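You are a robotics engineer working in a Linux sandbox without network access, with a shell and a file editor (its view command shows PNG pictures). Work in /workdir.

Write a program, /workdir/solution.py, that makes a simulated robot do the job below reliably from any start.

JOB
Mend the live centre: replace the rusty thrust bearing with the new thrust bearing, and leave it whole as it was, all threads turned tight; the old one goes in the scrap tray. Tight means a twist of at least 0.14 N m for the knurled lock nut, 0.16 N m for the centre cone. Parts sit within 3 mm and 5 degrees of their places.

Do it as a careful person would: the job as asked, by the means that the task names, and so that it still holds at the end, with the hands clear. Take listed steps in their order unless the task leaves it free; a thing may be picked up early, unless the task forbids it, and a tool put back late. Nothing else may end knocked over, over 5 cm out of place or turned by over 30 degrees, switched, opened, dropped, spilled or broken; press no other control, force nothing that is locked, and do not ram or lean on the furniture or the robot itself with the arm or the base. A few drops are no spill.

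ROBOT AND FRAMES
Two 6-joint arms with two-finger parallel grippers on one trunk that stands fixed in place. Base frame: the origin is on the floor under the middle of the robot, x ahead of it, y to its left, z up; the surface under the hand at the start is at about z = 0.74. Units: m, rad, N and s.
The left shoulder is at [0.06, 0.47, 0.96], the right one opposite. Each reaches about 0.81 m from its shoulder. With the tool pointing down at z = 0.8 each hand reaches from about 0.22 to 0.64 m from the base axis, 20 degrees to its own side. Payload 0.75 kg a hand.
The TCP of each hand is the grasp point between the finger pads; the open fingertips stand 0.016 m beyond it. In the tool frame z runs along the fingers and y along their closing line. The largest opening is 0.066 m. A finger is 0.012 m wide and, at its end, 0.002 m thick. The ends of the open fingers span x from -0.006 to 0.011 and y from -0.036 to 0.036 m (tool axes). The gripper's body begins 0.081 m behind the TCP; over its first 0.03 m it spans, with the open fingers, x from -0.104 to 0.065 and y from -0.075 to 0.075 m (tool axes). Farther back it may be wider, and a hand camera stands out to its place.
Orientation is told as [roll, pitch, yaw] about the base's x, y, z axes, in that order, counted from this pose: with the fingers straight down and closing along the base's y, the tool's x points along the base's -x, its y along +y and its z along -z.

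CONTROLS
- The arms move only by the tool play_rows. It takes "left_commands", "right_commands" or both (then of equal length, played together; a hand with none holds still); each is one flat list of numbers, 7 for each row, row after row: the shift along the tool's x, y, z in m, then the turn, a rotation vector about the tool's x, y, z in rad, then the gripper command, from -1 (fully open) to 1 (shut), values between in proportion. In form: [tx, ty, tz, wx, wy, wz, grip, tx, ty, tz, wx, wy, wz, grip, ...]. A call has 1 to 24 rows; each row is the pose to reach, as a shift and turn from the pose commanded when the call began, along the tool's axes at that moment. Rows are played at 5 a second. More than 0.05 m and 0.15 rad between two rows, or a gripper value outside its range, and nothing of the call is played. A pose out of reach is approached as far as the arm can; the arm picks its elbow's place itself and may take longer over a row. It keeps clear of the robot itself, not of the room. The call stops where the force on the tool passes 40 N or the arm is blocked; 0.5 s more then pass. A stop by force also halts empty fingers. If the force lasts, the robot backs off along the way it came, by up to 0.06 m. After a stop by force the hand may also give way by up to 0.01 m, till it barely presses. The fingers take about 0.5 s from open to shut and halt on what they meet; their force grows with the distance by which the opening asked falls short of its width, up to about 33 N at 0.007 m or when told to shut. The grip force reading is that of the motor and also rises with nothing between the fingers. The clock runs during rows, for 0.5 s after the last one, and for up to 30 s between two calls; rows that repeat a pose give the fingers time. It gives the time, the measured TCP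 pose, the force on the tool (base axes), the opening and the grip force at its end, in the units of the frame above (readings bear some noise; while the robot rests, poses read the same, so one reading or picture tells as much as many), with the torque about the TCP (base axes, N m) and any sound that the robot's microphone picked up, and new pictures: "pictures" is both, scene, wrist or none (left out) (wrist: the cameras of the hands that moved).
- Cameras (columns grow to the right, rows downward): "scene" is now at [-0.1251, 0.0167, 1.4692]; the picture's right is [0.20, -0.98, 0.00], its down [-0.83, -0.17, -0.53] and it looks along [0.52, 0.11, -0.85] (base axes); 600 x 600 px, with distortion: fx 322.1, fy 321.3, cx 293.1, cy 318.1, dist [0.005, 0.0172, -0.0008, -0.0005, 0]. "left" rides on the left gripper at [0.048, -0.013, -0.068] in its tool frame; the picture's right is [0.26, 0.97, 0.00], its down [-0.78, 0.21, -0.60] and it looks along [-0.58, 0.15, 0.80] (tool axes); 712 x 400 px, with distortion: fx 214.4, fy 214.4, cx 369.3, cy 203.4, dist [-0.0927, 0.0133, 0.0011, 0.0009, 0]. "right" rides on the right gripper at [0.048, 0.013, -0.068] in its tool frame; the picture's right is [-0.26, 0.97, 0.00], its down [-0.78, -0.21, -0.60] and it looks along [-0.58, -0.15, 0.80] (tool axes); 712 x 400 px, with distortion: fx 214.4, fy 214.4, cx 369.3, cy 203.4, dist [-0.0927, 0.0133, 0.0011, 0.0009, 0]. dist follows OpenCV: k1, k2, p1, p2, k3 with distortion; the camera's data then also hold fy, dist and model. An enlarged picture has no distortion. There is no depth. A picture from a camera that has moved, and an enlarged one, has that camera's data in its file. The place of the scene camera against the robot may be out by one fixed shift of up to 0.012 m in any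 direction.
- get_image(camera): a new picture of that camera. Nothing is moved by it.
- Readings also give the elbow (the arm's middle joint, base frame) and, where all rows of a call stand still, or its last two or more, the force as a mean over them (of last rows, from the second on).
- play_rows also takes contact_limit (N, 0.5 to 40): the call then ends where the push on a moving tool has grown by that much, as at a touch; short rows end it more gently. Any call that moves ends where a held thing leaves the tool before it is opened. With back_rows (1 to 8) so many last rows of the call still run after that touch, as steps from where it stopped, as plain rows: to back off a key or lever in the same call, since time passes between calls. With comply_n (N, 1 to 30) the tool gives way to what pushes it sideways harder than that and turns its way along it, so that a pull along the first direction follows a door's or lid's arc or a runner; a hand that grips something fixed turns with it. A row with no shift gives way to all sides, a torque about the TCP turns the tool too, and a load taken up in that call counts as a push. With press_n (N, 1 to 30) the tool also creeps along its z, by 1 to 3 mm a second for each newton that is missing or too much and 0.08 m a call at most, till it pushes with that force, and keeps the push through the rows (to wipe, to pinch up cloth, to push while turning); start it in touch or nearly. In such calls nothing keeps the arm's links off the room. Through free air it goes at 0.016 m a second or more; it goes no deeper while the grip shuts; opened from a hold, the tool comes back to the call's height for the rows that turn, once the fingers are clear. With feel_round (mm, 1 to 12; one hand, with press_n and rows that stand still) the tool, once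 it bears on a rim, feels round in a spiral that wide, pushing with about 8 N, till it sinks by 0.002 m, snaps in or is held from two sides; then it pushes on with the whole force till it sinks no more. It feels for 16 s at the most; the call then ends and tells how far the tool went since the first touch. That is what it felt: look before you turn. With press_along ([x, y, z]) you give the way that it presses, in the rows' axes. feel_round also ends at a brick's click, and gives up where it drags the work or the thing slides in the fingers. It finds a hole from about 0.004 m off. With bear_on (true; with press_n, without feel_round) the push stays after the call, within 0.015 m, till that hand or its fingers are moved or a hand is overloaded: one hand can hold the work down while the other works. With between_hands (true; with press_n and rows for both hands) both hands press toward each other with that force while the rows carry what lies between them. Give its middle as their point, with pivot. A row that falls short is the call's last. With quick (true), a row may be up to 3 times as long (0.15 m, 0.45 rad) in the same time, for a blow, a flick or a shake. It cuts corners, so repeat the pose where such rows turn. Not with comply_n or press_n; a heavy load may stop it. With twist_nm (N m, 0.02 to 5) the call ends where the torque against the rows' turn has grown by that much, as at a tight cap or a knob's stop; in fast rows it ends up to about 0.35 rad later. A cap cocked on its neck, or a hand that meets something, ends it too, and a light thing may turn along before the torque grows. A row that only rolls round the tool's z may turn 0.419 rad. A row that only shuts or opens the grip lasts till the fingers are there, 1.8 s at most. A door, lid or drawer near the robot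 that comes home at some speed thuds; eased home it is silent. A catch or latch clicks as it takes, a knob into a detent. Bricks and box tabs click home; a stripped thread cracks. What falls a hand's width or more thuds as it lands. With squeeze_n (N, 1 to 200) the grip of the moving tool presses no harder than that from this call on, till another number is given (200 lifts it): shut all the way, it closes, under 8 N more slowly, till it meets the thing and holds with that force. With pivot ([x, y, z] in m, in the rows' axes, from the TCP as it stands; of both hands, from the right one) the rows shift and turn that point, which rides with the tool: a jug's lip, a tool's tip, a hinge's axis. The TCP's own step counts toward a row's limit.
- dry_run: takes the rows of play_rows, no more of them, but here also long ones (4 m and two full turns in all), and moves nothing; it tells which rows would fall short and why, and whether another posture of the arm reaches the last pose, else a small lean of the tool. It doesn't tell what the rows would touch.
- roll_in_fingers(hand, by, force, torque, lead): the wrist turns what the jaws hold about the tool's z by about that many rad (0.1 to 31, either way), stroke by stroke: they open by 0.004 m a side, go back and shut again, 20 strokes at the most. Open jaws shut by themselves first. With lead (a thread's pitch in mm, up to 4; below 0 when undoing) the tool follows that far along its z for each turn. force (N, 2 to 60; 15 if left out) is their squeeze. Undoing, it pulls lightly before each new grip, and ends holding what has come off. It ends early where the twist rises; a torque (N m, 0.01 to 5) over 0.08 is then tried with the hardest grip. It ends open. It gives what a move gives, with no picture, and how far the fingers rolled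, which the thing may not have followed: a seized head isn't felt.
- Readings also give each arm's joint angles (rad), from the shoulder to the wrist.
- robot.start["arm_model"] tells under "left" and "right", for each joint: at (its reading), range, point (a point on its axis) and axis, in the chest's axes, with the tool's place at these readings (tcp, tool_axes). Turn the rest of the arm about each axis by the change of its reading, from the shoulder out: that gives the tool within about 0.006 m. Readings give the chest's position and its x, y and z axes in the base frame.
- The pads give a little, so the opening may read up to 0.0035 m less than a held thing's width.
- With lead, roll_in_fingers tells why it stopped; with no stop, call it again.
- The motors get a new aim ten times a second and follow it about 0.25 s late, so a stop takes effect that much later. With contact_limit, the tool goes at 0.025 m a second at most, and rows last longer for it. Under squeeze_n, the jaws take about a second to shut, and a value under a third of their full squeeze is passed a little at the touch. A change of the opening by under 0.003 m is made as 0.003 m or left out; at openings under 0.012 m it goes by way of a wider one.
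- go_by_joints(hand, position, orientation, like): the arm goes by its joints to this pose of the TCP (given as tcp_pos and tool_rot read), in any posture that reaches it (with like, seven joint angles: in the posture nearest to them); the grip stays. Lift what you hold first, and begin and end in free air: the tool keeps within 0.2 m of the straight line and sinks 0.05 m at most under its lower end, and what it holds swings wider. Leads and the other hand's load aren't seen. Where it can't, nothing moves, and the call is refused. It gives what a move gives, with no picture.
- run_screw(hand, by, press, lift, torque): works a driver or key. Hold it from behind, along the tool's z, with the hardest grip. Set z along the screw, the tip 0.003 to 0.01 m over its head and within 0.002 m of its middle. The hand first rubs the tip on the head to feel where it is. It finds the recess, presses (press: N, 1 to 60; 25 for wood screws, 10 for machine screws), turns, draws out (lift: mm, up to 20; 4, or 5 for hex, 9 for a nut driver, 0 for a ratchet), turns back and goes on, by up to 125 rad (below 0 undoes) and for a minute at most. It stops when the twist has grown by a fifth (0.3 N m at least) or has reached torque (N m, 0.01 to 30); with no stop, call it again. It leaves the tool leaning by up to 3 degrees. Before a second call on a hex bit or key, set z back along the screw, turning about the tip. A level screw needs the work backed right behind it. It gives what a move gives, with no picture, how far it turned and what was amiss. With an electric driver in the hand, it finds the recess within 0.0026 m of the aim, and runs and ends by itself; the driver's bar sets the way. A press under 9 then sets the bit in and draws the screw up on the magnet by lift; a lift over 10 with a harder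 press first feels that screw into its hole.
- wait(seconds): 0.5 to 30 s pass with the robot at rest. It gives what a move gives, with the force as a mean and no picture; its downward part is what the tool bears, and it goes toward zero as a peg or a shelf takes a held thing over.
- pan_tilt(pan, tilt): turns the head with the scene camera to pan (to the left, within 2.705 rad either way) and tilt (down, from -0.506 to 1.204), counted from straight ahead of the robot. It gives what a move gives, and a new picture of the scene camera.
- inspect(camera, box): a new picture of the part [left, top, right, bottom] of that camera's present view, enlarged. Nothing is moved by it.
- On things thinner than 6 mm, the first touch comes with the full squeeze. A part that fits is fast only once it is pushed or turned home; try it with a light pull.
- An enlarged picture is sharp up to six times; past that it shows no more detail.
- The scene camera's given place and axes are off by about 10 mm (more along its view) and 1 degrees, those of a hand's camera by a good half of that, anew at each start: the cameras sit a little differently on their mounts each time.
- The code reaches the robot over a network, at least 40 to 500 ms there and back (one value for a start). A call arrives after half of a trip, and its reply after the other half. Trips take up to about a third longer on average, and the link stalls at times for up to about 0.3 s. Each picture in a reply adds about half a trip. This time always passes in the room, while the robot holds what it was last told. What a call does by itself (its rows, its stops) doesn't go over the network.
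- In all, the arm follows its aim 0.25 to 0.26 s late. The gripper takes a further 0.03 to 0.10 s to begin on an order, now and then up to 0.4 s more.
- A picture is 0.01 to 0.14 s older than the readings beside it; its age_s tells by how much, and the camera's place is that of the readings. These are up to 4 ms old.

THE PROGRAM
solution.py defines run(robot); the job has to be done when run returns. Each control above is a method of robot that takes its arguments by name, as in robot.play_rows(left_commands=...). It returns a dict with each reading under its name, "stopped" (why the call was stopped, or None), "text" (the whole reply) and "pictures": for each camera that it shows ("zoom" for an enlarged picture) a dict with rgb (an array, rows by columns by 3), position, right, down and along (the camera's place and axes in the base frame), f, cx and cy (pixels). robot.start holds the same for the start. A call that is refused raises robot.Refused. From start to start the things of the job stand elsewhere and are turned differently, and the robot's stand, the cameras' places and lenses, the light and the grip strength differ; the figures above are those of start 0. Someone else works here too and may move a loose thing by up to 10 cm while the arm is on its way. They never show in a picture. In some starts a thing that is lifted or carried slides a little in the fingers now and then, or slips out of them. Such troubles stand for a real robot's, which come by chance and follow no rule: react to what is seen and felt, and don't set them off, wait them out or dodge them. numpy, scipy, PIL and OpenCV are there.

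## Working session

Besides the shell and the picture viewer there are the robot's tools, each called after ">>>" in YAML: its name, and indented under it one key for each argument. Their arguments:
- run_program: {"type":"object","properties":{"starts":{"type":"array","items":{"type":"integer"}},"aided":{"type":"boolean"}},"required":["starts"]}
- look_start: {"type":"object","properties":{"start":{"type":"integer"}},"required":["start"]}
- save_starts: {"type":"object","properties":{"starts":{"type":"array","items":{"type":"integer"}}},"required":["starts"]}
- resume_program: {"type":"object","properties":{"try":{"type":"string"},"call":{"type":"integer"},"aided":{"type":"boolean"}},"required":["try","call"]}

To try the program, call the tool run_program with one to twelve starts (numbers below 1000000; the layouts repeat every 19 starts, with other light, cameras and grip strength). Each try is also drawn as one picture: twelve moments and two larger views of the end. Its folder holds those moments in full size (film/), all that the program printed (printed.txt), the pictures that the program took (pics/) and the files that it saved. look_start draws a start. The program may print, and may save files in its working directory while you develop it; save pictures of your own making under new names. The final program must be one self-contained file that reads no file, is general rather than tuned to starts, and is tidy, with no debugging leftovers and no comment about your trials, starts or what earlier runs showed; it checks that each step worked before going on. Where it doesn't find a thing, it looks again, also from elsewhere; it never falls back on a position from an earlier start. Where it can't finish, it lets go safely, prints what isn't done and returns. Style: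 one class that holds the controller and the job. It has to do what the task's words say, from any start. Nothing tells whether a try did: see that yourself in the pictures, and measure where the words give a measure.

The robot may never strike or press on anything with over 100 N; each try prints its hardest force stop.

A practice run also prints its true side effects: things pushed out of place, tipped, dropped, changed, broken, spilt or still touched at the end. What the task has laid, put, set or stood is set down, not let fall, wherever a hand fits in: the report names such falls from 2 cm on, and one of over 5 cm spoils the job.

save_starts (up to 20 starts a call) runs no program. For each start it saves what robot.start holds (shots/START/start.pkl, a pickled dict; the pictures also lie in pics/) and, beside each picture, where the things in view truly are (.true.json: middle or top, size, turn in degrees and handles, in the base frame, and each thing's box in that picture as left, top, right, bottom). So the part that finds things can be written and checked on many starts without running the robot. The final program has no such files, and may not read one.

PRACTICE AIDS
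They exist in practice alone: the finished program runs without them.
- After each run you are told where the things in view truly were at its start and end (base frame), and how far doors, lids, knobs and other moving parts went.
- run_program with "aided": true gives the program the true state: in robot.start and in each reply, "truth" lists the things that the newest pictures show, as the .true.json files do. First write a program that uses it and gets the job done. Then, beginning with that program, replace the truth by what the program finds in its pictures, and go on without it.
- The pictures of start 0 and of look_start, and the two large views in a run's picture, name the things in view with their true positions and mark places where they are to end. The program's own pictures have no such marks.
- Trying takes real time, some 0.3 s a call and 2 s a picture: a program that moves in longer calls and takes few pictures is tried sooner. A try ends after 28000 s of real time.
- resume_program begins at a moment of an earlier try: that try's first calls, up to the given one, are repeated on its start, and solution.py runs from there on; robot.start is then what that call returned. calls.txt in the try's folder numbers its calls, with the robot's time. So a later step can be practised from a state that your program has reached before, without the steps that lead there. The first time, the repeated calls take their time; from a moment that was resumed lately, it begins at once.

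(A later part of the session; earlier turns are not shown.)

```bash
cd /workdir && sed -n 1,420p solution.py
```

```text
"""Replace the thrust bearing of a live centre.

The left arm works at the spindle; the right arm fetches and carries what lies beyond its reach. The arms read their
poses only roughly, so the hand cameras are calibrated on the fingers and on the screws of the base plate, and every
close approach is steered by them.
"""
import itertools
from collections import namedtuple
from functools import partial
from types import SimpleNamespace

import cv2
import numpy as np
from scipy import ndimage
from scipy.optimize import least_squares
from scipy.spatial.transform import Rotation

UP = np.array([0.0, 0.0, 1.0])
NO_TILT = np.zeros(3)
FINGERS_DOWN = np.diag([-1.0, 1.0, -1.0])

# The robot.
SHOULDERS = {'left': np.array([0.06, 0.47, 0.96]), 'right': np.array([0.06, -0.47, 0.96])}
PARKED = {'left': np.array([0.3, 0.5, 1.07]), 'right': np.array([0.3, -0.4, 1.07])}
JOINTS = [0, 1, 3, 4, 5, 6]
ARM_LENGTH = 0.606
HAND_LENGTH = 0.2
REACH = 0.588
WRIST_TURN = 2.75
FULL_OPENING = 0.066
FINGERTIP = 0.016
MOUNT_SPREAD = np.array([0.006] * 3 + [0.008] * 3)
PLAY_SPREAD = np.array([0.003, 0.0015, 0.0015, 0.005, 0.005, 0.005])
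SLACK = np.array([0.003, 0.013, 0.009, 0.002, 0.004, 0.005])
HOP = np.array([0.005, -0.012, -0.016, 0.004, 0.028, 0.008])
# Boxes round the hand, in the tool frame: x from, x to, half width, z from, z to, share of the opening in the width.
HAND_BOXES = np.array([[-0.006, 0.011, 0.006, 0.006, 0.016, 0.5], [-0.011, 0.013, 0.012, -0.006, 0.006, 0.5],
                       [-0.014, 0.015, 0.016, -0.015, -0.006, 0.5], [-0.02, 0.02, 0.025, -0.035, -0.015, 0.5],
                       [-0.03, 0.03, 0.035, -0.081, -0.035, 0.5], [0.03, 0.068, 0.03, -0.1, -0.055, 0],
                       [-0.035, 0.035, 0.075, -0.111, -0.081, 0], [-0.104, -0.03, 0.025, -0.14, -0.081, 0],
                       [-0.055, 0.055, 0.055, -0.25, -0.111, 0]])
DECK_EDGE = np.array([0.175, 0, 0.815])
SMALL_LEANS = (0, 0.1, -0.1, 0.2, -0.2)
LEANS = np.arange(-10, 11) / 10
# Where the hands look over the bench from: hand, x, y and yaw.
LOOKOUTS = (('left', 0.32, 0.28, -0.3), ('left', 0.4, 0.16, -1.0), ('left', 0.44, 0.2, -2.8), ('left', 0.42, 0.14, 1.4),
            ('right', 0.32, -0.14, 0.3), ('right', 0.42, -0.12, 2.4))
# Where a hand looks at the plate from to be calibrated: outward, leftward, height, turn of the wrist and lean.
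VIEWPOINTS = ((0, -0.025, 0.985, 0.7, 0), (-0.015, 0.01, 0.975, -0.3, 0), (0.015, 0.02, 0.97, -1.5, 0),
              (-0.05, 0, 0.965, 0, 0.25), (0.025, -0.035, 0.97, 1.6, 0), (0.01, -0.02, 0.96, 0.5, 0))

# The bench. Sizes are lengths along x, y and z.
TABLE = 0.74
TRAY_FLOOR = 0.744
SPINDLE_TOP = 0.88
SPINDLE_RADIUS = 0.007
WORK_AREA = ((0.2, 0.72), (-0.3, 0.62))
PLATE_SIZE = np.array([0.1, 0.13, 0.011])
BLOCK_SIZE = np.array([0.06, 0.06, 0.04])
SCREWS = np.array([[x, y, 0.015] for x in (-0.038, 0.038) for y in (-0.053, 0.053)])
LEAFLET = np.array([[0, -0.21, 0], [0, 0.21, 0], [0.16, 0.21, 0.265], [0.16, -0.21, 0.265]])
Tray = namedtuple('Tray', 'name size tint inset rows')
PARTS_TRAY = Tray('parts tray', (0.17, 0.2, 0.012), (-3, 6, -3), 0.043, 2)
SCRAP_TRAY = Tray('scrap tray', (0.12, 0.1, 0.03), (2.2, -1.1, -1.1), 0.038, 3)
PLATE_TINT = (-7, 0, 7)

# Turned parts. seat: height of the underside when fitted; thread: how far it screws down; tight: the twist asked for;
# hold: height of the TCP over the underside; warmth: range of log(red / blue); shape: radius and height of the corners
# of its outside, from the bottom up; rims: those of the edges that show.
Part = namedtuple('Part', 'name radius bore height seat thread tight hold weight warmth shape rims')
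NEW = Part('new thrust bearing', radius=0.016, bore=0.0073, height=0.015, seat=0.8235, thread=0, tight=0,
           hold=0.0185, weight=0, warmth=(-0.45, 0.35), shape=((0.016, 0), (0.016, 0.015)),
           rims=((0.0158, 0.015), (0.0077, 0.0146), (0.016, 0.001), (0.0073, 0.002)))
RUSTY = NEW._replace(name='rusty thrust bearing', warmth=(0.35, 3))
SPACER = Part('brass spacer', radius=0.0115, bore=0.0073, height=0.014, seat=0.8385, thread=0, tight=0,
              hold=0.0195, weight=0, warmth=(0.3, 3), shape=((0.0115, 0), (0.0115, 0.014)),
              rims=((0.0115, 0.0136), (0.0076, 0.0138), (0.0115, 0.001), (0.0073, 0.002)))
BALL = Part('sealed ball bearing', radius=0.016, bore=0.0073, height=0.011, seat=0.8525, thread=0, tight=0,
            hold=0.018, weight=0, warmth=(-3, -0.3), shape=((0.016, 0), (0.016, 0.011)),
            rims=((0.0159, 0.0107), (0.014, 0.0106), (0.0099, 0.011), (0.0077, 0.0106), (0.016, 0.0005),
                  (0.0074, 0.0014)))
NUT = Part('knurled lock nut', radius=0.0132, bore=0.0054, height=0.015, seat=0.8635, thread=0.009, tight=0.14,
           hold=0.0195, weight=0, warmth=(-0.45, 0.45),
           shape=((0.0099, 0), (0.0099, 0.004), (0.014, 0.0041), (0.014, 0.015)),
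           rims=((0.0132, 0.015), (0.0054, 0.0142), (0.0137, 0.004), (0.0058, 0.001), (0.0097, 0)))
CONE = Part('centre cone', radius=0.0209, bore=0, height=0.104, seat=0.813, thread=0.005, tight=0.16,
            hold=0.036, weight=5, warmth=(-0.6, 0.6), shape=((0.0209, 0), (0.0209, 0.072), (0, 0.104)),
            rims=((0.0207, 0.0004), (0.0207, 0.0415), (0.0209, 0.0718), (0.0172, 0)))
PITCH = 0.0015
LOOSENING_TWIST = 0.6
SEAT_TOLERANCE = 0.0037
# Scores of an outline against a picture's edges.
SURE_FIT, GOOD_FIT, FAIR_FIT, FAINT_FIT = 0.34, 0.28, 0.23, 0.17


def turn(vector):
    return cv2.Rodrigues(np.asarray(vector, float))[0]


def turn_vector(matrix):
    return Rotation.from_matrix(matrix).as_rotvec()


def frame(position=(0, 0, 0), axes=np.eye(3)):
    pose = np.eye(4)
    pose[:3, :3], pose[:3, 3] = axes, position
    return pose


def on_table(x, y, yaw=0.0):
    return frame([x, y, TABLE], turn(UP * yaw))


def nudge(pose, twist):
    """The pose shifted, and turned about its own origin, along the outer axes."""
    return frame(pose[:3, 3] + twist[:3], turn(twist[3:]) @ pose[:3, :3])


def raised(pose, height):
    return frame(pose[:3, 3] + UP * height, pose[:3, :3])


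def apply(pose, points):
    return np.asarray(points) @ pose[:3, :3].T + pose[:3, 3]


def inverse(pose):
    return frame(-pose[:3, 3] @ pose[:3, :3], pose[:3, :3].T)


def upright(position, yaw=0.0, lean=0.0):
    """A tool pose with level closing line; a positive lean points the fingers away from the camera's side."""
    return frame(position, turn(UP * yaw) @ turn([0, -lean, 0]) @ FINGERS_DOWN)


def wrapped(angle, period=2 * np.pi):
    return (angle + period / 2) % period - period / 2


def body_height(part):
    """The height of a part without its point."""
    return max(height for radius, height in part.shape if radius)


def middle_height(part, tilt):
    """How high a part's middle is over its lowest point when it is tilted by this rotation vector."""
    angle = np.linalg.norm(tilt)
    return max(radius * np.sin(angle) + (part.height / 2 - height) * np.cos(angle) for radius, height in part.shape)


def lying(part, place, tilt):
    """The pose of a tilted part that rests at the height of place, with its middle over it."""
    return frame(place + UP * middle_height(part, tilt), turn(tilt)) @ frame(-UP * part.height / 2)


def place_and_tilt(part, pose):
    """The reverse of lying; a part without a thread is alike on both faces."""
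    axis = pose[:3, 2] * (-1 if pose[2, 2] < 0 and not part.thread else 1)
    tilt = turn(UP * bearing((0, 0), axis)) @ [0, np.arccos(np.clip(axis[2], -1, 1)), 0]
    return apply(pose, UP * part.height / 2) - UP * middle_height(part, tilt), tilt


def likely_tilts(part):
    """The ways in which a fallen part may lie on its side or propped on an edge: a list of tilts for each slope."""
    if part is CONE:
        kinds = [(slope, range(0, 360, 12)) for slope in (1.35, np.pi / 2, 1.8, 2.0)]
    else:
        kinds = [(slope, range(0, 360, 45)) for slope in (0.5, 2.6 if part.thread else 0.9)]
        kinds.append((np.pi / 2, range(0, 360 if part.thread else 180, 15)))
    return [[turn(UP * np.radians(way)) @ [0, slope, 0] for way in ways] for slope, ways in kinds]


def flat_tilts(part):
    return [NO_TILT, np.array([0, np.pi, 0])] if part is NUT else [NO_TILT]


def grasp_pose(part, place, yaw, lean=0.0, off_axis=0.003, tilt=NO_TILT):
    """The tool's pose with the ends of the pads, off_axis along the tool's x, on the axis of a part at place."""
    height, depth = part.hold - 0.012 + 0.004 * abs(lean), 0.012
    if tilt.any():
        height, depth = max(middle_height(part, tilt), 0.0075 + 0.004 * abs(lean)), depth - 0.1 * part.height
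    return upright(place + UP * height, yaw, lean) @ frame([-off_axis, 0, -depth])


def righting_lean(part, tilt, yaw, lean):
    """The tool's lean at which a tilted part, gripped with this yaw and lean, stands upright."""
    axis = turn(tilt)[:, 2] @ turn(UP * yaw)
    return wrapped(lean + np.arctan2(axis[0], axis[2]), 2 * np.pi if part.thread else np.pi)


def stretch(hand, tool):
    """The distance from the shoulder to the wrist."""
    return np.linalg.norm(apply(tool, -HAND_LENGTH * UP) - SHOULDERS[hand])


def wrist_joints(hand, tool):
    """The roll of the forearm, the bend of the wrist and its turn (anticlockwise from above) at a pose."""
    wrist, length = apply(tool, -HAND_LENGTH * UP) - SHOULDERS[hand], stretch(hand, tool)
    droop = np.arccos(min(length / ARM_LENGTH, 1)) - np.arcsin(wrist[2] / length)
    forearm = turn(UP * bearing((0, 0), wrist)) @ turn([0, droop, 0])
    bent = forearm.T @ tool[:3, :3] @ FINGERS_DOWN @ turn([0, np.pi / 2, 0])
    return np.arctan2(bent[1, 0], -bent[2, 0]), np.arccos(bent[0, 0]), -np.arctan2(bent[0, 1], bent[0, 2])


def apart(one, other):
    """The level distance."""
    return np.linalg.norm((np.asarray(one) - other)[..., :2], axis=-1)


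def within(pose, size, place):
    """Whether a place lies over a rectangle."""
    return bool((np.abs(apply(inverse(pose), place)[:2]) < np.array(size[:2]) / 2).all())


def bearing(origin, target):
    return np.arctan2(target[1] - origin[1], target[0] - origin[0])


def grid(*ticks):
    return np.stack(np.meshgrid(*ticks, indexing='ij'), -1).reshape(-1, len(ticks))


def box_corners(size):
    return grid([-0.5, 0.5], [-0.5, 0.5], [0, 1]) * size


def box_walls(size):
    corners = np.array([[-0.5, -0.5, 0], [-0.5, 0.5, 0], [0.5, 0.5, 0], [0.5, -0.5, 0]]) * size
    rim = polygon(corners, 0.005)[0]
    return np.concatenate([rim + UP * height for height in np.arange(size[2], 0, -0.008)])


def circle(radius, height=0.0):
    angles = np.arange(16) * np.pi / 8
    return np.c_[radius * np.cos(angles), radius * np.sin(angles), np.full(16, height)]


def cylinder(radius, height):
    return np.concatenate([circle(radius, level) for level in np.linspace(0, height, int(height / 0.008) + 2)])


def polygon(corners, spacing):
    """Points along a closed polygon, and its direction at each."""
    points, tangents = [], []
    for start, end in zip(corners, np.roll(corners, -1, axis=0)):
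        length = np.linalg.norm(end - start)
        shares = np.arange(0, 1, spacing / length)
        points.append(start + np.outer(shares, end - start))
        tangents.append(np.tile((end - start) / length, (len(shares), 1)))
    return np.concatenate(points), np.concatenate(tangents)


def clearance(tool, opening, points):
    """The least distance between the hand and the points, or between its body and the table."""
    local = apply(inverse(tool), points)[:, None]
    x_from, x_to, half, z_from, z_to, share = HAND_BOXES.T
    low, high = np.c_[x_from, -half - share * opening, z_from], np.c_[x_to, half + share * opening, z_to]
    table = apply(tool, np.r_[np.c_[x_from, 0 * half, z_to][4:], high[4:]])[:, 2].min() - TABLE - 0.005
    return np.linalg.norm(np.maximum(np.maximum(low - local, local - high), 0), axis=2).min(initial=table)


def camera_pose(picture):
    u, _, v = np.linalg.svd(np.array([picture['right'], picture['down'], picture['along']]).T)
    return frame(picture['position'], u @ v)


def project(view, points, pose=None):
    local = apply(inverse(view.pose if pose is None else pose), points)
    return local[..., :2] / np.maximum(local[..., 2:], 1e-3) * view.f + view.centre


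def sample(image, pixels):
    flat = pixels.reshape(-1, 2)
    out = [ndimage.map_coordinates(layer, flat.T[::-1], order=1, cval=np.nan)
           for layer in np.atleast_3d(image).transpose(2, 0, 1)]
    return np.stack(out, -1).reshape(pixels.shape[:-1] + image.shape[2:])


def log_colours(rgb):
    return np.log(rgb.astype(np.float32) + 14)


def normals(view, points, tangents, pose=None):
    pixels = project(view, points, pose)
    along = project(view, points + 1e-4 * tangents, pose) - pixels
    along /= np.linalg.norm(along, axis=-1, keepdims=True) + 1e-12
    return pixels, along[..., ::-1] * [-1, 1]


def top_view(view, centre, half, step):
    """The picture laid onto the level plane through centre; columns run along x, rows along y."""
    ticks = np.arange(-int(half / step), int(half / step) + 1) * step
    points = np.stack(np.meshgrid(ticks, ticks, [0.0]), -1)[:, :, 0] + centre
    pixels = project(view, points).astype(np.float32)
    return cv2.remap(view.rgb, pixels, None, cv2.INTER_CUBIC), points


def part_outline(part, stem, eye):
    """Points and directions of the edges of a part that are seen from eye, past a stem that runs through its bore."""
    facing = np.arctan2(eye[1], eye[0])
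    points, tangents = [], []
    for radius, height in part.rims:
        angles = facing + np.linspace(-np.pi, np.pi, int(16 + radius * 1500), endpoint=False)
        points.append(np.c_[radius * np.cos(angles), radius * np.sin(angles), np.full_like(angles, height)])
        tangents.append(np.c_[-np.sin(angles), np.cos(angles), 0 * angles])
    for ((radius, low), (next_radius, high)), side in itertools.product(zip(part.shape, part.shape[1:]), (-1, 1)):
        slope = (next_radius - radius) / (high - low)
        slant = (radius + slope * (eye[2] - low)) / np.hypot(*eye[:2])
        if abs(slant) < 1:
            angle = facing + side * np.arccos(slant)
            rises = np.arange(0.002, high - low - 0.001, min(0.004, part.height / 7))
            outward = np.array([np.cos(angle), np.sin(angle), 0])
            points.append(radius * outward + low * UP + np.outer(rises, UP + slope * outward))
            tangents.append(np.tile(UP + slope * outward, (len(rises), 1)))
    points, tangents = np.concatenate(points), np.concatenate(tangents)
    rays = (eye - points) / np.linalg.norm(eye - points, axis=1, keepdims=True)
    path = points + rays * np.geomspace(0.001, 0.08, 30)[:, None, None]
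    radius, height = np.hypot(path[..., 0], path[..., 1]), path[..., 2]
    wall = np.interp(height, *np.transpose(part.shape)[::-1], left=0, right=0)
    hidden = ((radius < wall - 0.0005) & (radius > part.bore + 0.0003)).any(0)
    hidden |= ((radius < part.bore - 0.0003) & (height > 0) & (height < stem)).any(0)
    return points[~hidden], tangents[~hidden]


def edge_field(view, blur):
    """Products of the colour gradients, scaled so that faint and strong edges count much alike."""
    blur = round(blur, 1)
    if blur not in view.fields:
        level = cv2.GaussianBlur(log_colours(view.rgb), (0, 0), blur)
        down, right = (blur * slope for slope in np.gradient(level, axis=(0, 1)))
        field = np.dstack([(right * right).mean(2), (right * down).mean(2), (down * down).mean(2)])
        size = 2 * int(1.5 * blur + 1) + 1
        strongest = cv2.blur(cv2.dilate(np.sqrt(field[..., 0] + field[..., 2]), np.ones((size, size))), (size, size))
        view.fields[blur] = field * (view.mask / (strongest + 0.02) ** 2)[..., None]
    return view.fields[blur]


def fit_outline(view, outline, size, pose, span, step, finest, all_round=0.0):
    """The pose within span (a twist) at which an outline best meets the picture's edges, and its score.

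    all_round is the share of the score that goes by the least supported direction, so that a wall counts for little.
    """
    lever = np.r_[1, 1, 1, [size] * 3]
    free = np.asarray(span) > 0
    pixel = np.linalg.norm(view.pose[:3, 3] - pose[:3, 3]) / view.f
    step = max(step, 1.3 * pixel)
    counts = np.ceil(np.asarray(span) * lever / step).astype(int)
    while True:
        twists = grid(*[np.arange(-count, count + 1) for count in counts]) * step / lever
        points, tangents = outline(apply(inverse(pose), view.pose[:3, 3]))
        points = apply(pose, points)
        x, y = np.float32(normals(view, points, tangents @ pose[:3, :3].T)[1].T)
        u, v = np.linalg.svd(np.c_[x, y], full_matrices=False)[0].T
        pivot, units = points.mean(0), np.eye(3)[:, None]
        moves = np.r_[units + 0 * points, np.cross(units, points - pivot)] @ view.pose[:3, :3]
        moves = np.float32(moves).transpose(2, 0, 1)
        local = np.float32(apply(inverse(view.pose), points)).T[:, None]
        edges = edge_field(view, max(0.55 * step / pixel, 0.9))
        scores = []
        for some in np.array_split(np.float32(twists), len(twists) // 1000 + 1):
            moved = local + some @ moves
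            pixels = moved[:2] / np.maximum(moved[2], 1e-3) * np.float32(view.f)
            pixels += np.float32(view.centre)[:, None, None]
            field = cv2.remap(edges, *pixels, cv2.INTER_LINEAR)
            across = field[..., 0] * (x * x) + field[..., 1] * (2 * x * y) + field[..., 2] * (y * y)
            support = np.sqrt(np.abs(across)) - np.sqrt(np.abs(field[..., 0] + field[..., 2] - across))
            weakest = (support @ (u * u + v * v) - np.hypot(support @ (u * u - v * v), support @ (2 * u * v))) / 2
            scores.extend((1 - all_round) * support.mean(1) + all_round * weakest)
        best = twists[np.argmax(scores)]
        pose = nudge(pose, np.r_[best[:3] + np.cross(best[3:], pose[:3, 3] - pivot), best[3:]])
        if step < finest:
            return pose, float(max(scores))
        step, counts = step / 2, 3 * free if free.sum() < 4 else 2 * free


def fit_part(view, part, pose, span, stem=0.0, step=0.001, finest=0.0002, all_round=0.0):
    outline = partial(part_outline, part, stem)
    return fit_outline(view, outline, 0.6 * part.height + 0.006, pose, span, step, finest, all_round)


def fit_roughly(view, part, place, span, tilts):
    """Rough poses and scores, best first, of a part that rests within span of place with each of the tilts."""
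    step = max(0.002, 0.035 * part.height)
    fits = [fit_part(view, part, lying(part, place, tilt), [*span, 0, 0, 0], step=step, finest=1, all_round=0.7)
            for tilt in tilts]
    return sorted(fits, key=lambda fit: -fit[1])


def can_rest(part, pose, props):
    """Whether a part can rest like this among the points of props: none is inside it, and one bears it if it slopes."""
    local = apply(inverse(pose), props)
    radius, height = np.hypot(local[:, 0], local[:, 1]), local[:, 2]
    depth = np.minimum(np.minimum(part.radius - radius, height), body_height(part) - height)
    return depth.max() < 0.007 and (depth.max() > -0.006 or not 0.2 < abs(pose[2, 2]) < 0.96)


def fit_fallen(view, part, place, span, props):
    """The pose and score of a part within span of place that lies flat, on its side or against one of the props.

    Flat poses are favoured, and more so the nut on its head, whose boss shows only faintly.
    """
    fit = partial(fit_part, part=part, all_round=0.4)
    fits = [fit(view, pose=lying(part, place, tilt), span=[*span, 0, 0, 0]) for tilt in flat_tilts(part)]
    fits = [(pose, score + favour) for (pose, score), favour in zip(fits, (0.04, 0.11))]
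    tilting = 0.0035 / (0.6 * part.height + 0.006)
    for pose, _ in (found for tilts in likely_tilts(part) for found in fit_roughly(view, part, place, span, tilts)[:3]):
        local = SimpleNamespace(**dict(vars(view), pose=inverse(pose) @ view.pose))
        change, score = fit(local, pose=np.eye(4), span=[0.002] * 3 + [tilting] * 2 + [0], step=0.002, finest=0.0003)
        if abs((pose @ change)[2, 2]) < 0.96:
            fits.append((pose @ change, score))
    return max(((pose, score * can_rest(part, pose, props)) for pose, score in fits), key=lambda found: found[1])


def finger_outline(opening):
    """Points and directions of the fingertips' edges as a hand camera sees them, in the tool frame."""
    points, tangents = [], []
    for side in (-1, 1):
        near = np.array([0.0084, side * opening / 2, FINGERTIP])
        far = np.array([-0.0017, side * opening / 2, FINGERTIP])
        outer = near + [0, side * 0.0015, 0]
```

```bash
cd /workdir && sed -n 420,860p solution.py
```

```text
        outer = near + [0, side * 0.0015, 0]
        for start, end in ((outer + 0.014 * np.array([0.195, side * 0.451, -1]), outer), (near, far),
                           (far, far + 0.014 * np.array([-0.361, side * 0.101, -1]))):
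            points += [start + share * (end - start) for share in np.linspace(0.12, 0.88, 9)]
            tangents += [side * (end - start) / np.linalg.norm(end - start)] * 9
    return np.array(points), np.array(tangents)


def screw_heads(view, centre, half):
    """Places, on the level of centre, of whole bright screw heads with a dark socket."""
    step = 0.0003
    image, points = top_view(view, centre, half, step)
    grey = cv2.GaussianBlur(image.astype(np.float32).mean(2), (0, 0), 1.2)
    level = np.log(grey + 12)
    ring = np.zeros((23, 23), np.uint8)
    cv2.circle(ring, (11, 11), 10, 1)
    response = cv2.GaussianBlur(cv2.erode(level, ring) - level, (0, 0), 1.0)
    rows, columns = np.nonzero((response == cv2.dilate(response, np.ones((15, 15)))) & (response > 0.3))
    y, x = np.mgrid[-15:16, -15:16]
    radius = np.hypot(x, y)
    heads = []
    for place in np.c_[columns, rows].astype(float):
        for _ in range(3):
            patch = cv2.getRectSubPix(grey, (31, 31), tuple(place))
            rim = patch[(radius > 9.5) & (radius < 12.5)]
            dark, bright = patch[radius < 2].mean(), np.median(rim)
            weight = np.clip((0.65 - (patch - dark) / max(bright - dark, 1)) / 0.4, 0, 1) * (radius < 10) + 1e-9
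            place += [(weight * x).sum() / weight.sum(), (weight * y).sum() / weight.sum()]
        if np.percentile(rim, 3) > dark + 0.62 * (bright - dark) and 25 < weight.sum() < 200:
            heads.append(points[0, 0] + np.r_[place * step, 0])
    return np.reshape(heads, (-1, 3))


def pair_screws(heads, plate, slack, tolerance):
    """The plate's screws that were seen, and their heads, for a plate that lies within slack of the given pose."""
    expected = apply(plate, SCREWS)
    best = (0, 0, [], [])
    for head, screw in itertools.product(heads, expected):
        if apart(head, screw) < slack:
            gaps = apart(expected[:, None] + head - screw, heads)
            which = np.nonzero(gaps.min(1) < tolerance)[0]
            if (len(which), -apart(head, screw)) > best[:2]:
                best = (len(which), -apart(head, screw), which, gaps.argmin(1)[which])
    return SCREWS[best[2]], heads[best[3]]


class LiveCentreRepair:
    """Steers the robot through the job. A step that fails raises RuntimeError."""

    def __init__(self, robot):
        self.robot = robot
        self.state = robot.start
        self.model = robot.start['arm_model']
        self.lenses, self.white = {}, {}
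        for camera, picture in robot.start['pictures'].items():
            self.lenses[camera] = dict(picture, size=picture['rgb'].shape[1::-1], rgb=None)
            colours = log_colours(picture['rgb'][picture['rgb'].mean(2) > np.median(picture['rgb'])])
            self.white[camera] = np.median(colours - colours[:, 1:2], axis=0)
        self.reading = {hand: self.read_pose(hand) for hand in SHOULDERS}
        self.command = dict(self.reading)
        self.nominal_mount = {hand: inverse(self.reading[hand]) @ camera_pose(self.lenses[hand]) for hand in SHOULDERS}
        self.mount_error, self.joint_error, self.play, self.side = (
            {hand: np.zeros(6) for hand in SHOULDERS} for _ in range(4))
        self.grip = dict.fromkeys(SHOULDERS, -1.0)
        self.calibrated = set()
        self.scene_error = np.zeros(6)
        self.plate = self.leaflet = None
        self.trays = {}
        self.bare_spots = []
        self.first_view = None
        self.places = {}
        self.tilts = {}
        self.upset = set()
        self.misses = []
        self.held = None

    # ------------------------------------------------------------------ the arms' model

    def call(self, control, **arguments):
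        try:
            reply = getattr(self.robot, control)(**arguments)
        except self.robot.Refused as refusal:
            raise RuntimeError(f'{control} was refused: {refusal}') from refusal
        if 'left_tcp_pos' in reply:
            self.state = reply
            self.reading = {hand: self.read_pose(hand) for hand in SHOULDERS}
        return reply

    def read_pose(self, hand):
        axes = Rotation.from_euler('xyz', self.state[hand + '_tool_rot']).as_matrix() @ FINGERS_DOWN
        return frame(self.state[hand + '_tcp_pos'], axes)

    def jacobian(self, hand):
        model, angles = self.model[hand], self.state[hand + '_joint angles']
        chain = frame(self.state['chest position'], np.array(self.state['chest axes']).T)
        columns = []
        for joint in JOINTS:
            axis, point = np.array(model['axis'][joint]), np.array(model['point'][joint])
            direction = chain[:3, :3] @ axis
            columns.append(np.r_[np.cross(direction, self.reading[hand][:3, 3] - apply(chain, point)), direction])
            rotation = turn(axis * (angles[joint] - model['at'][joint]))
            chain = chain @ frame(point - rotation @ point, rotation)
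        return np.array(columns).T

    def tool(self, hand):
        """Best estimate of where the tool truly is."""
        return nudge(self.reading[hand], self.jacobian(hand) @ (self.joint_error[hand] + self.play[hand]))

    def mount(self, hand, error=None):
        return nudge(self.nominal_mount[hand], self.mount_error[hand] if error is None else error)

    def opening(self, hand):
        return self.state[hand + '_gripper_width']

    def wrist_angle(self, hand):
        """How far the wrist is turned from its middle; positive is anticlockwise seen from above."""
        return self.state[hand + '_joint angles'][-1] * (1 if hand == 'left' else -1)

    # ------------------------------------------------------------------ cameras

    def look(self, camera, points, margin=8):
        """An enlarged picture that holds the given points."""
        lens = self.lenses[camera]
        if camera == 'scene':
            pose = nudge(camera_pose(lens), self.scene_error)
        else:
            pose = self.tool(camera) @ self.mount(camera)
        local = apply(inverse(pose), points)
        flat = np.clip(local[:, :2] / np.maximum(local[:, 2:], 1e-3), -2, 2)
        radius = np.minimum((flat ** 2).sum(1, keepdims=True), 4)
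        k1, k2 = lens.get('dist', (0, 0))[:2]
        pixels = flat * (1 + k1 * radius + k2 * radius ** 2) * lens['f'] + [lens['cx'], lens['cy']]
        size = np.array(lens['size'])
        half = np.minimum(np.maximum(np.ptp(pixels, axis=0) / 2 + margin, size / 12), size / 2)
        middle = np.clip((pixels.min(0) + pixels.max(0)) / 2, half, size - half)
        box = [int(round(value)) for value in (*(middle - half), *(middle + half))]
        picture = self.call('inspect', camera=camera, box=box)['pictures']['zoom']
        view = SimpleNamespace(camera=camera, rgb=picture['rgb'], f=picture['f'], fields={}, mask=1,
                               centre=np.array([picture['cx'], picture['cy']]))
        if camera == 'scene':
            view.reading = camera_pose(picture)
            view.pose = nudge(view.reading, self.scene_error)
        else:
            view.reading = self.reading[camera] = camera_pose(picture) @ inverse(self.nominal_mount[camera])
            view.jacobian = self.jacobian(camera)
            view.pose = self.tool(camera) @ self.mount(camera)
        return view

    def tint(self, view, weights):
        """How strongly each pixel shows a colour, with the camera's own cast taken out."""
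        colours = cv2.GaussianBlur(log_colours(view.rgb), (0, 0), 1.0) - self.white[view.camera]
        return colours @ np.float32(weights)

    def blobs(self, view, weights):
        """The pixels of each patch of a colour, largest first."""
        labels, _ = ndimage.label(ndimage.binary_opening(self.tint(view, weights) > 1))
        sizes = np.bincount(labels.ravel())[1:]
        return [np.argwhere(labels == index + 1)[:, ::-1] for index in np.argsort(-sizes)[:8] if sizes[index] > 150]

    @staticmethod
    def on_level(view, pixel, height):
        ray = view.pose[:3, :3] @ np.r_[(pixel - view.centre) / view.f, 1]
        return view.pose[:3, 3] + ray * (height - view.pose[2, 3]) / ray[2]

    # ------------------------------------------------------------------ finding the things on the bench

    def find_plate(self, overview):
        """Find the base plate by its colour and the pattern of its screws."""
        for blob in self.blobs(overview, PLATE_TINT):
            guess = self.on_level(overview, blob.mean(0), TABLE + SCREWS[0, 2])
            if not all(low < value < high for value, (low, high) in zip(guess, WORK_AREA)):
                continue
            view = self.look(overview.camera, guess + box_corners([0.2, 0.2, 0]), margin=0)
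            heads = screw_heads(view, guess, 0.11)
            for yaw in sorted(np.arange(-1.56, 1.6, 0.06), key=abs):
                screws, found = pair_screws(heads, on_table(*guess[:2], yaw), 0.04, 0.006)
                if len(screws) >= 3:
                    fit = least_squares(lambda x: (apply(on_table(*x), screws) - found).ravel(), [*guess[:2], yaw])
                    self.plate = on_table(*fit.x)
                    return True
        return False

    def find_tray(self, view, tray):
        """Fit the tray's outline to the patch of its colour."""
        angles = np.arange(24) * np.pi / 12
        directions = np.array([np.cos(angles), np.sin(angles)])
        rounded = box_corners(np.subtract(tray.size, [0.007, 0.007, 0.005])) + UP * 0.005
        for blob in self.blobs(view, tray.tint)[:2]:
            extent = (blob @ directions).max(0)

            def misfit(x):
                return (project(view, apply(on_table(*x), rounded)) @ directions).max(0) - extent

            guess = self.on_level(view, blob.mean(0), TABLE)
            fit = min((least_squares(misfit, [*guess[:2], yaw], loss='soft_l1', x_scale=[0.01, 0.01, 0.1])
                       for yaw in np.arange(6) * np.pi / 6), key=lambda result: result.cost)
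            error = np.abs(fit.fun).mean() * np.linalg.norm(guess - view.pose[:3, 3]) / view.f
            if error < 0.004:
                self.trays[tray] = on_table(*fit.x)
                return True
        return False

    def find_leaflet(self, view):
        """Find the leaflet that stands behind the spindle, so as to keep clear of it."""
        def fit(pose, span, finest):
            return fit_outline(view, lambda eye: polygon(LEAFLET, 0.025), 0.2, pose, span, 0.006, finest)

        x, y = self.plate[:2, 3]
        poses = [fit(on_table(x + 0.22, y, yaw), [0.14, 0.2, 0, 0, 0, 0], 1) for yaw in np.arange(-0.5, 0.51, 0.04)]
        pose, score = fit(max(poses, key=lambda found: found[1])[0], [0.01, 0.01, 0, 0, 0, 0.04], 0.003)
        if score > 0.25:
            self.leaflet = pose

    def find_bare_spots(self, view):
        """Note where the table's top is seen with nothing on it."""
        spots = grid(np.arange(0.26, 0.56, 0.02), np.arange(-0.14, 0.3, 0.02), [TABLE])
        patch = grid(*[np.linspace(-0.033, 0.033, 9)] * 2, [0])
        grey = cv2.GaussianBlur(log_colours(view.rgb).mean(2), (0, 0), 1.5)
        shades = np.nan_to_num(sample(grey, project(view, spots[:, None] + patch)))
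        table = np.percentile(shades[np.abs(spots[:, 0] - self.plate[0, 3]) < 0.06], 65)
        self.bare_spots = spots[(np.ptp(shades, axis=1) < 0.16) & (np.abs(shades.mean(1) - table) < 0.22)]

    def find_loose_parts(self, view):
        """Look whether the parts on the bench still lie at their places; one that is hidden keeps its place."""
        last = {part: self.places.pop(part) for part in list(self.places) if not self.on_spindle(part)}
        missing = [part for part, place in last.items()
                   if part in self.upset or not self.see(view.camera, part, self.resting(place), [0.012, 0.012, 0])]
        self.places.update({part: last[part] for part in missing if not self.search(view, part)})

    def lookouts(self):
        """Views of the whole bench, one after another: from the head, and then from the hands."""
        area = np.r_[grid(*WORK_AREA, [TABLE]), [[0.85, 0.15, 1.02]]]
        for hand in SHOULDERS:
            self.park(hand)
        if self.calibrated:
            self.calibrate_scene()
        yield self.look('scene', area, margin=0)
        for hand, x, y, yaw in LOOKOUTS:
            self.make_ready(hand)
            self.set_opening(hand, 0)
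            self.travel(hand, upright([x, y, 1.0], yaw))
            yield self.look(hand, area, margin=0)

    def survey(self):
        """Look where the trays, the leaflet and the loose parts now are."""
        wanted = [PARTS_TRAY, SCRAP_TRAY]
        for view in self.lookouts():
            if view.camera == 'scene':
                self.find_leaflet(view)
                self.find_bare_spots(view)
            wanted = [tray for tray in wanted if not self.find_tray(view, tray)]
            if view.camera == 'scene':
                self.find_loose_parts(view)
            if not wanted:
                return
        if wanted[-1] not in self.trays:
            raise RuntimeError(f'the {wanted[-1].name} was not found')

    def look_at_part(self, camera, part, place, span):
        """The pose within span of place in which the picture best shows the part, and how well."""
        fallen = part in self.upset and not self.stem(place)
        size = [2 * part.radius + 0.008] * 2 + [body_height(part)]
        if fallen or self.tilt(part).any():
            size = [max(size[0], part.height)] * 2 + size[:1]
        view = self.look(camera, place - UP * span[2] + box_corners(size + 2 * np.array(span)))
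        if fallen:
            pose, score = fit_fallen(view, part, place, span, self.obstacles(part))
        else:
            pose, score = fit_part(view, part, lying(part, place, self.tilt(part)), [*span, 0, 0, 0], self.stem(place))
        on_side = abs(pose[2, 2]) < 0.7
        face = apply(pose, circle((part.radius + part.bore) / 2, (part.height + (not on_side) * body_height(part)) / 2))
        warmth = np.median(np.nan_to_num(sample(self.tint(view, (1, 0, -1)), project(view, face))))
        return pose, score * (part.warmth[0] < warmth < part.warmth[1] or on_side and part is BALL)

    def note(self, part, pose):
        self.places[part], self.tilts[part] = place_and_tilt(part, pose)

    def lose(self, part):
        """Forget where a part is, and how it lies."""
        self.places.pop(part, None)
        self.tilts.pop(part, None)
        self.upset.add(part)

    def see(self, camera, part, place, span):
        """Note the part's place if it is seen near the given one."""
        pose, score = self.look_at_part(camera, part, place, span)
        seen = score > (FAINT_FIT if part is CONE and self.tilt(part).any() else GOOD_FIT)
        if seen:
            self.note(part, pose)
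        return seen

    def look_at_spindle(self, part):
        """The place of a part on the spindle, or None if it isn't seen there."""
        self.locate('left')
        self.tilts.pop(part, None)
        low, high, play = part.seat - 0.0025, SPINDLE_TOP, 0 if part.thread else 0.001
        pose, score = self.look_at_part('left', part, self.on_axis((low + high) / 2), [play, play, (high - low) / 2])
        return pose[:3, 3] if score > FAIR_FIT and pose[2, 3] > low else None

    def search_spindle(self, part):
        """Look down on the spindle, from up to three sides, for a part; its place is noted if it is there."""
        self.make_ready('left')
        self.set_opening('left', FULL_OPENING)
        over = self.on_axis(self.travel_height())
        self.places.pop(part, None)
        for twist in (0, 1.5, -1.5):
            self.travel('left', upright(over, self.yaw_at('left', over, twist)))
            if (place := self.look_at_spindle(part)) is not None:
                self.places[part] = place
                return True
        return False

    def unexplained(self, view):
        """Where a view may show a lost part: off the known things and, for the head, where something has changed."""
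        mask = np.ones(view.rgb.shape[:2], np.uint8)
        if view.camera == 'scene' and self.first_view:
            scale = view.f / self.first_view.f
            warp = np.c_[scale * np.eye(2), view.centre - scale * self.first_view.centre]
            before = cv2.warpAffine(self.first_view.rgb, warp, mask.shape[::-1], flags=cv2.INTER_CUBIC)
            change = cv2.GaussianBlur(log_colours(view.rgb) - log_colours(before), (0, 0), 1.0)
            changed = np.abs(change - np.median(change, axis=(0, 1))).max(2) > 0.12
            mask[:] = ndimage.binary_dilation(ndimage.binary_opening(changed, iterations=2), iterations=6)
        for points in self.bodies():
            points = points[apply(inverse(view.pose), points)[:, 2] > 0.02]
            if len(points):
                cv2.fillConvexPoly(mask, cv2.convexHull(project(view, points).round().astype(np.int32)), 0)
        return mask

    def search(self, view, part):
        """Look over a view for a part that lies on the bench, and then closely at the likeliest places."""
        view = SimpleNamespace(**dict(vars(view), fields={}, mask=self.unexplained(view)))
        patch = grid(*[np.linspace(-0.03, 0.03, 7)] * 2, [0.01])
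        tilts = sum(likely_tilts(part), flat_tilts(part)) if part in self.upset else [NO_TILT]
        candidates = [fit_roughly(view, part, self.resting(tile), [0.031, 0.031, 0], tilts)[0]
                      for tile in grid(*[np.arange(low, high, 0.06) for low, high in WORK_AREA], [TABLE])
                      if np.nansum(sample(np.float32(view.mask), project(view, tile + patch)))]
        span = max(0.006, 0.12 * part.height)
        best, bar = None, GOOD_FIT if view.camera == 'scene' else SURE_FIT
        for rough, _ in sorted(candidates, key=lambda candidate: -candidate[1])[:6]:
            guess = self.resting(place_and_tilt(part, rough)[0])
            pose, score = self.look_at_part(view.camera, part, guess, [span, span, 0])
            place = place_and_tilt(part, pose)[0]
            score -= 0.08 * sum(apart(way.place, place) < 0.02 for way in self.misses)
            if score > bar and apart([self.plate[:3, 3], *self.places.values()], place).min() > 0.018:
                best, bar = pose, score
        if best is not None:
            self.note(part, best)
        return best is not None

    def where(self, part):
        """The place of a part, which is searched for if it isn't known."""
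        if part in self.places or any(self.search(view, part) for view in self.lookouts()) or self.search_spindle(part):
            return self.places[part]
        self.lose(part)
        raise RuntimeError(f'the {part.name} was not found')

    def on_axis(self, height):
        return np.r_[self.plate[:2, 3], height]

    def stem(self, place):
        """How far the spindle reaches up through a part at this place."""
        return max(SPINDLE_TOP - place[2], 0) if apart(place, self.plate[:3, 3]) < 0.01 else 0

    def on_spindle(self, part):
        return part in self.places and apart(self.places[part], self.plate[:3, 3]) < 0.01

    def resting(self, place):
        """The point under place on which a part would rest."""
        floors = [(self.plate, size, TABLE + size[2]) for size in (PLATE_SIZE, BLOCK_SIZE)]
        floors += [(pose, tray.size, TRAY_FLOOR) for tray, pose in self.trays.items()]
        heights = [height for pose, size, height in floors if within(pose, size, place)]
        return np.r_[place[:2], max(heights, default=TABLE)]

    # ------------------------------------------------------------------ calibration

    def calibrate_mount(self, hand):
        """Find how the hand's camera sits on its mount, from the outline of the fingers."""
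        shots = []
        for width in (0.02, FULL_OPENING):
            self.set_opening(hand, width)
            view = self.look(hand, apply(self.tool(hand), finger_outline(0.06)[0]), margin=32)
            shots.append((view, view.rgb.astype(np.float32).mean(2), *finger_outline(self.opening(hand))))
        shifts = grid(*[np.linspace(-0.018, 0.018, 25)] * 3)
        contrast = 0
        for view, grey, points, tangents in shots:
            _, across = normals(view, points, tangents, self.nominal_mount[hand])
            pixels = project(view, points - shifts[:, None], self.nominal_mount[hand])
            soft = cv2.GaussianBlur(np.log(grey + 20), (0, 0), 3)
            contrast += np.nan_to_num(sample(soft, pixels + 5 * across) - sample(soft, pixels - 5 * across)).mean(1)
        error = np.r_[shifts[contrast.argmax()], 0, 0, 0]

        def misfit(error):
            return np.concatenate([((project(view, points, self.mount(hand, error)) - found) * across).sum(1)
                                   for view, points, found, across in edges])

        for reach in (10, 5, 3):
            edges = []
            for view, grey, points, tangents in shots:
                pixels, across = normals(view, points, tangents, self.mount(hand, error))
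                ticks = np.arange(-reach, reach + 0.1, 0.25)
                profile = sample(grey, pixels[:, None] + ticks[:, None] * across[:, None])
                slope = np.nan_to_num(ndimage.gaussian_filter1d(profile, 3, axis=1, order=1, mode='nearest'))
                seen = slope.max(1) > 1.5
                edges.append((view, points[seen], (pixels + ticks[slope.argmax(1), None] * across)[seen], across[seen]))
            error = least_squares(lambda x: np.r_[misfit(x) / 0.7, x / MOUNT_SPREAD], error,
                                  loss='soft_l1', x_scale=MOUNT_SPREAD).x
        self.mount_error[hand] = error
        return (np.abs(misfit(error)) < 1).sum() > 60

    def look_at_plate(self, camera, slack):
        """A view of the base plate, with a note of which screws it shows, and where."""
        view = self.look(camera, apply(self.plate, SCREWS + np.sign(SCREWS) * [slack + 0.006, slack + 0.006, 0]), 2)
        heads = screw_heads(view, self.on_axis(TABLE + SCREWS[0, 2]), 0.075 + slack)
        view.screws, found = pair_screws(heads, self.plate, slack, 0.001 + 0.3 * slack)
        view.pixels = project(view, found)
        return view

    @staticmethod
    def screw_misfit(view, plate, camera):
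        return (project(view, apply(plate, view.screws), camera) - view.pixels).ravel() / 0.2

    def calibrate_joints(self, hand, views):
        """Fit the joints' offsets, and the mount once more, to views of the screws. The left arm places the plate."""
        spread = np.r_[[0.0004] * 3, [0.004] * 3, [0.02] * 6, [0.02 if hand == 'left' else 1e-5] * 3,
                       np.tile(PLAY_SPREAD, len(views))]
        lever = FINGERTIP * UP - self.mount(hand)[:3, 3]

        def unpack(x):
            x = x * spread
            mount_error = self.mount_error[hand] + np.r_[x[:3] - np.cross(x[3:6], lever), x[3:6]]
            return mount_error, x[6:12], nudge(self.plate, np.r_[x[12:14], 0, 0, 0, x[14]]), x[15:].reshape(-1, 6)

        def misfit(x):
            mount_error, joints, plate, plays = unpack(x)
            mount = self.mount(hand, mount_error)
            tools = [nudge(view.reading, view.jacobian @ (joints + play)) for view, play in zip(views, plays)]
            return np.concatenate([self.screw_misfit(view, plate, tool @ mount) for view, tool in zip(views, tools)]
                                  + [x])

        fit = least_squares(misfit, np.zeros(len(spread)), loss='soft_l1', f_scale=2, max_nfev=60)
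        if fit.cost > 25 * len(views):
```

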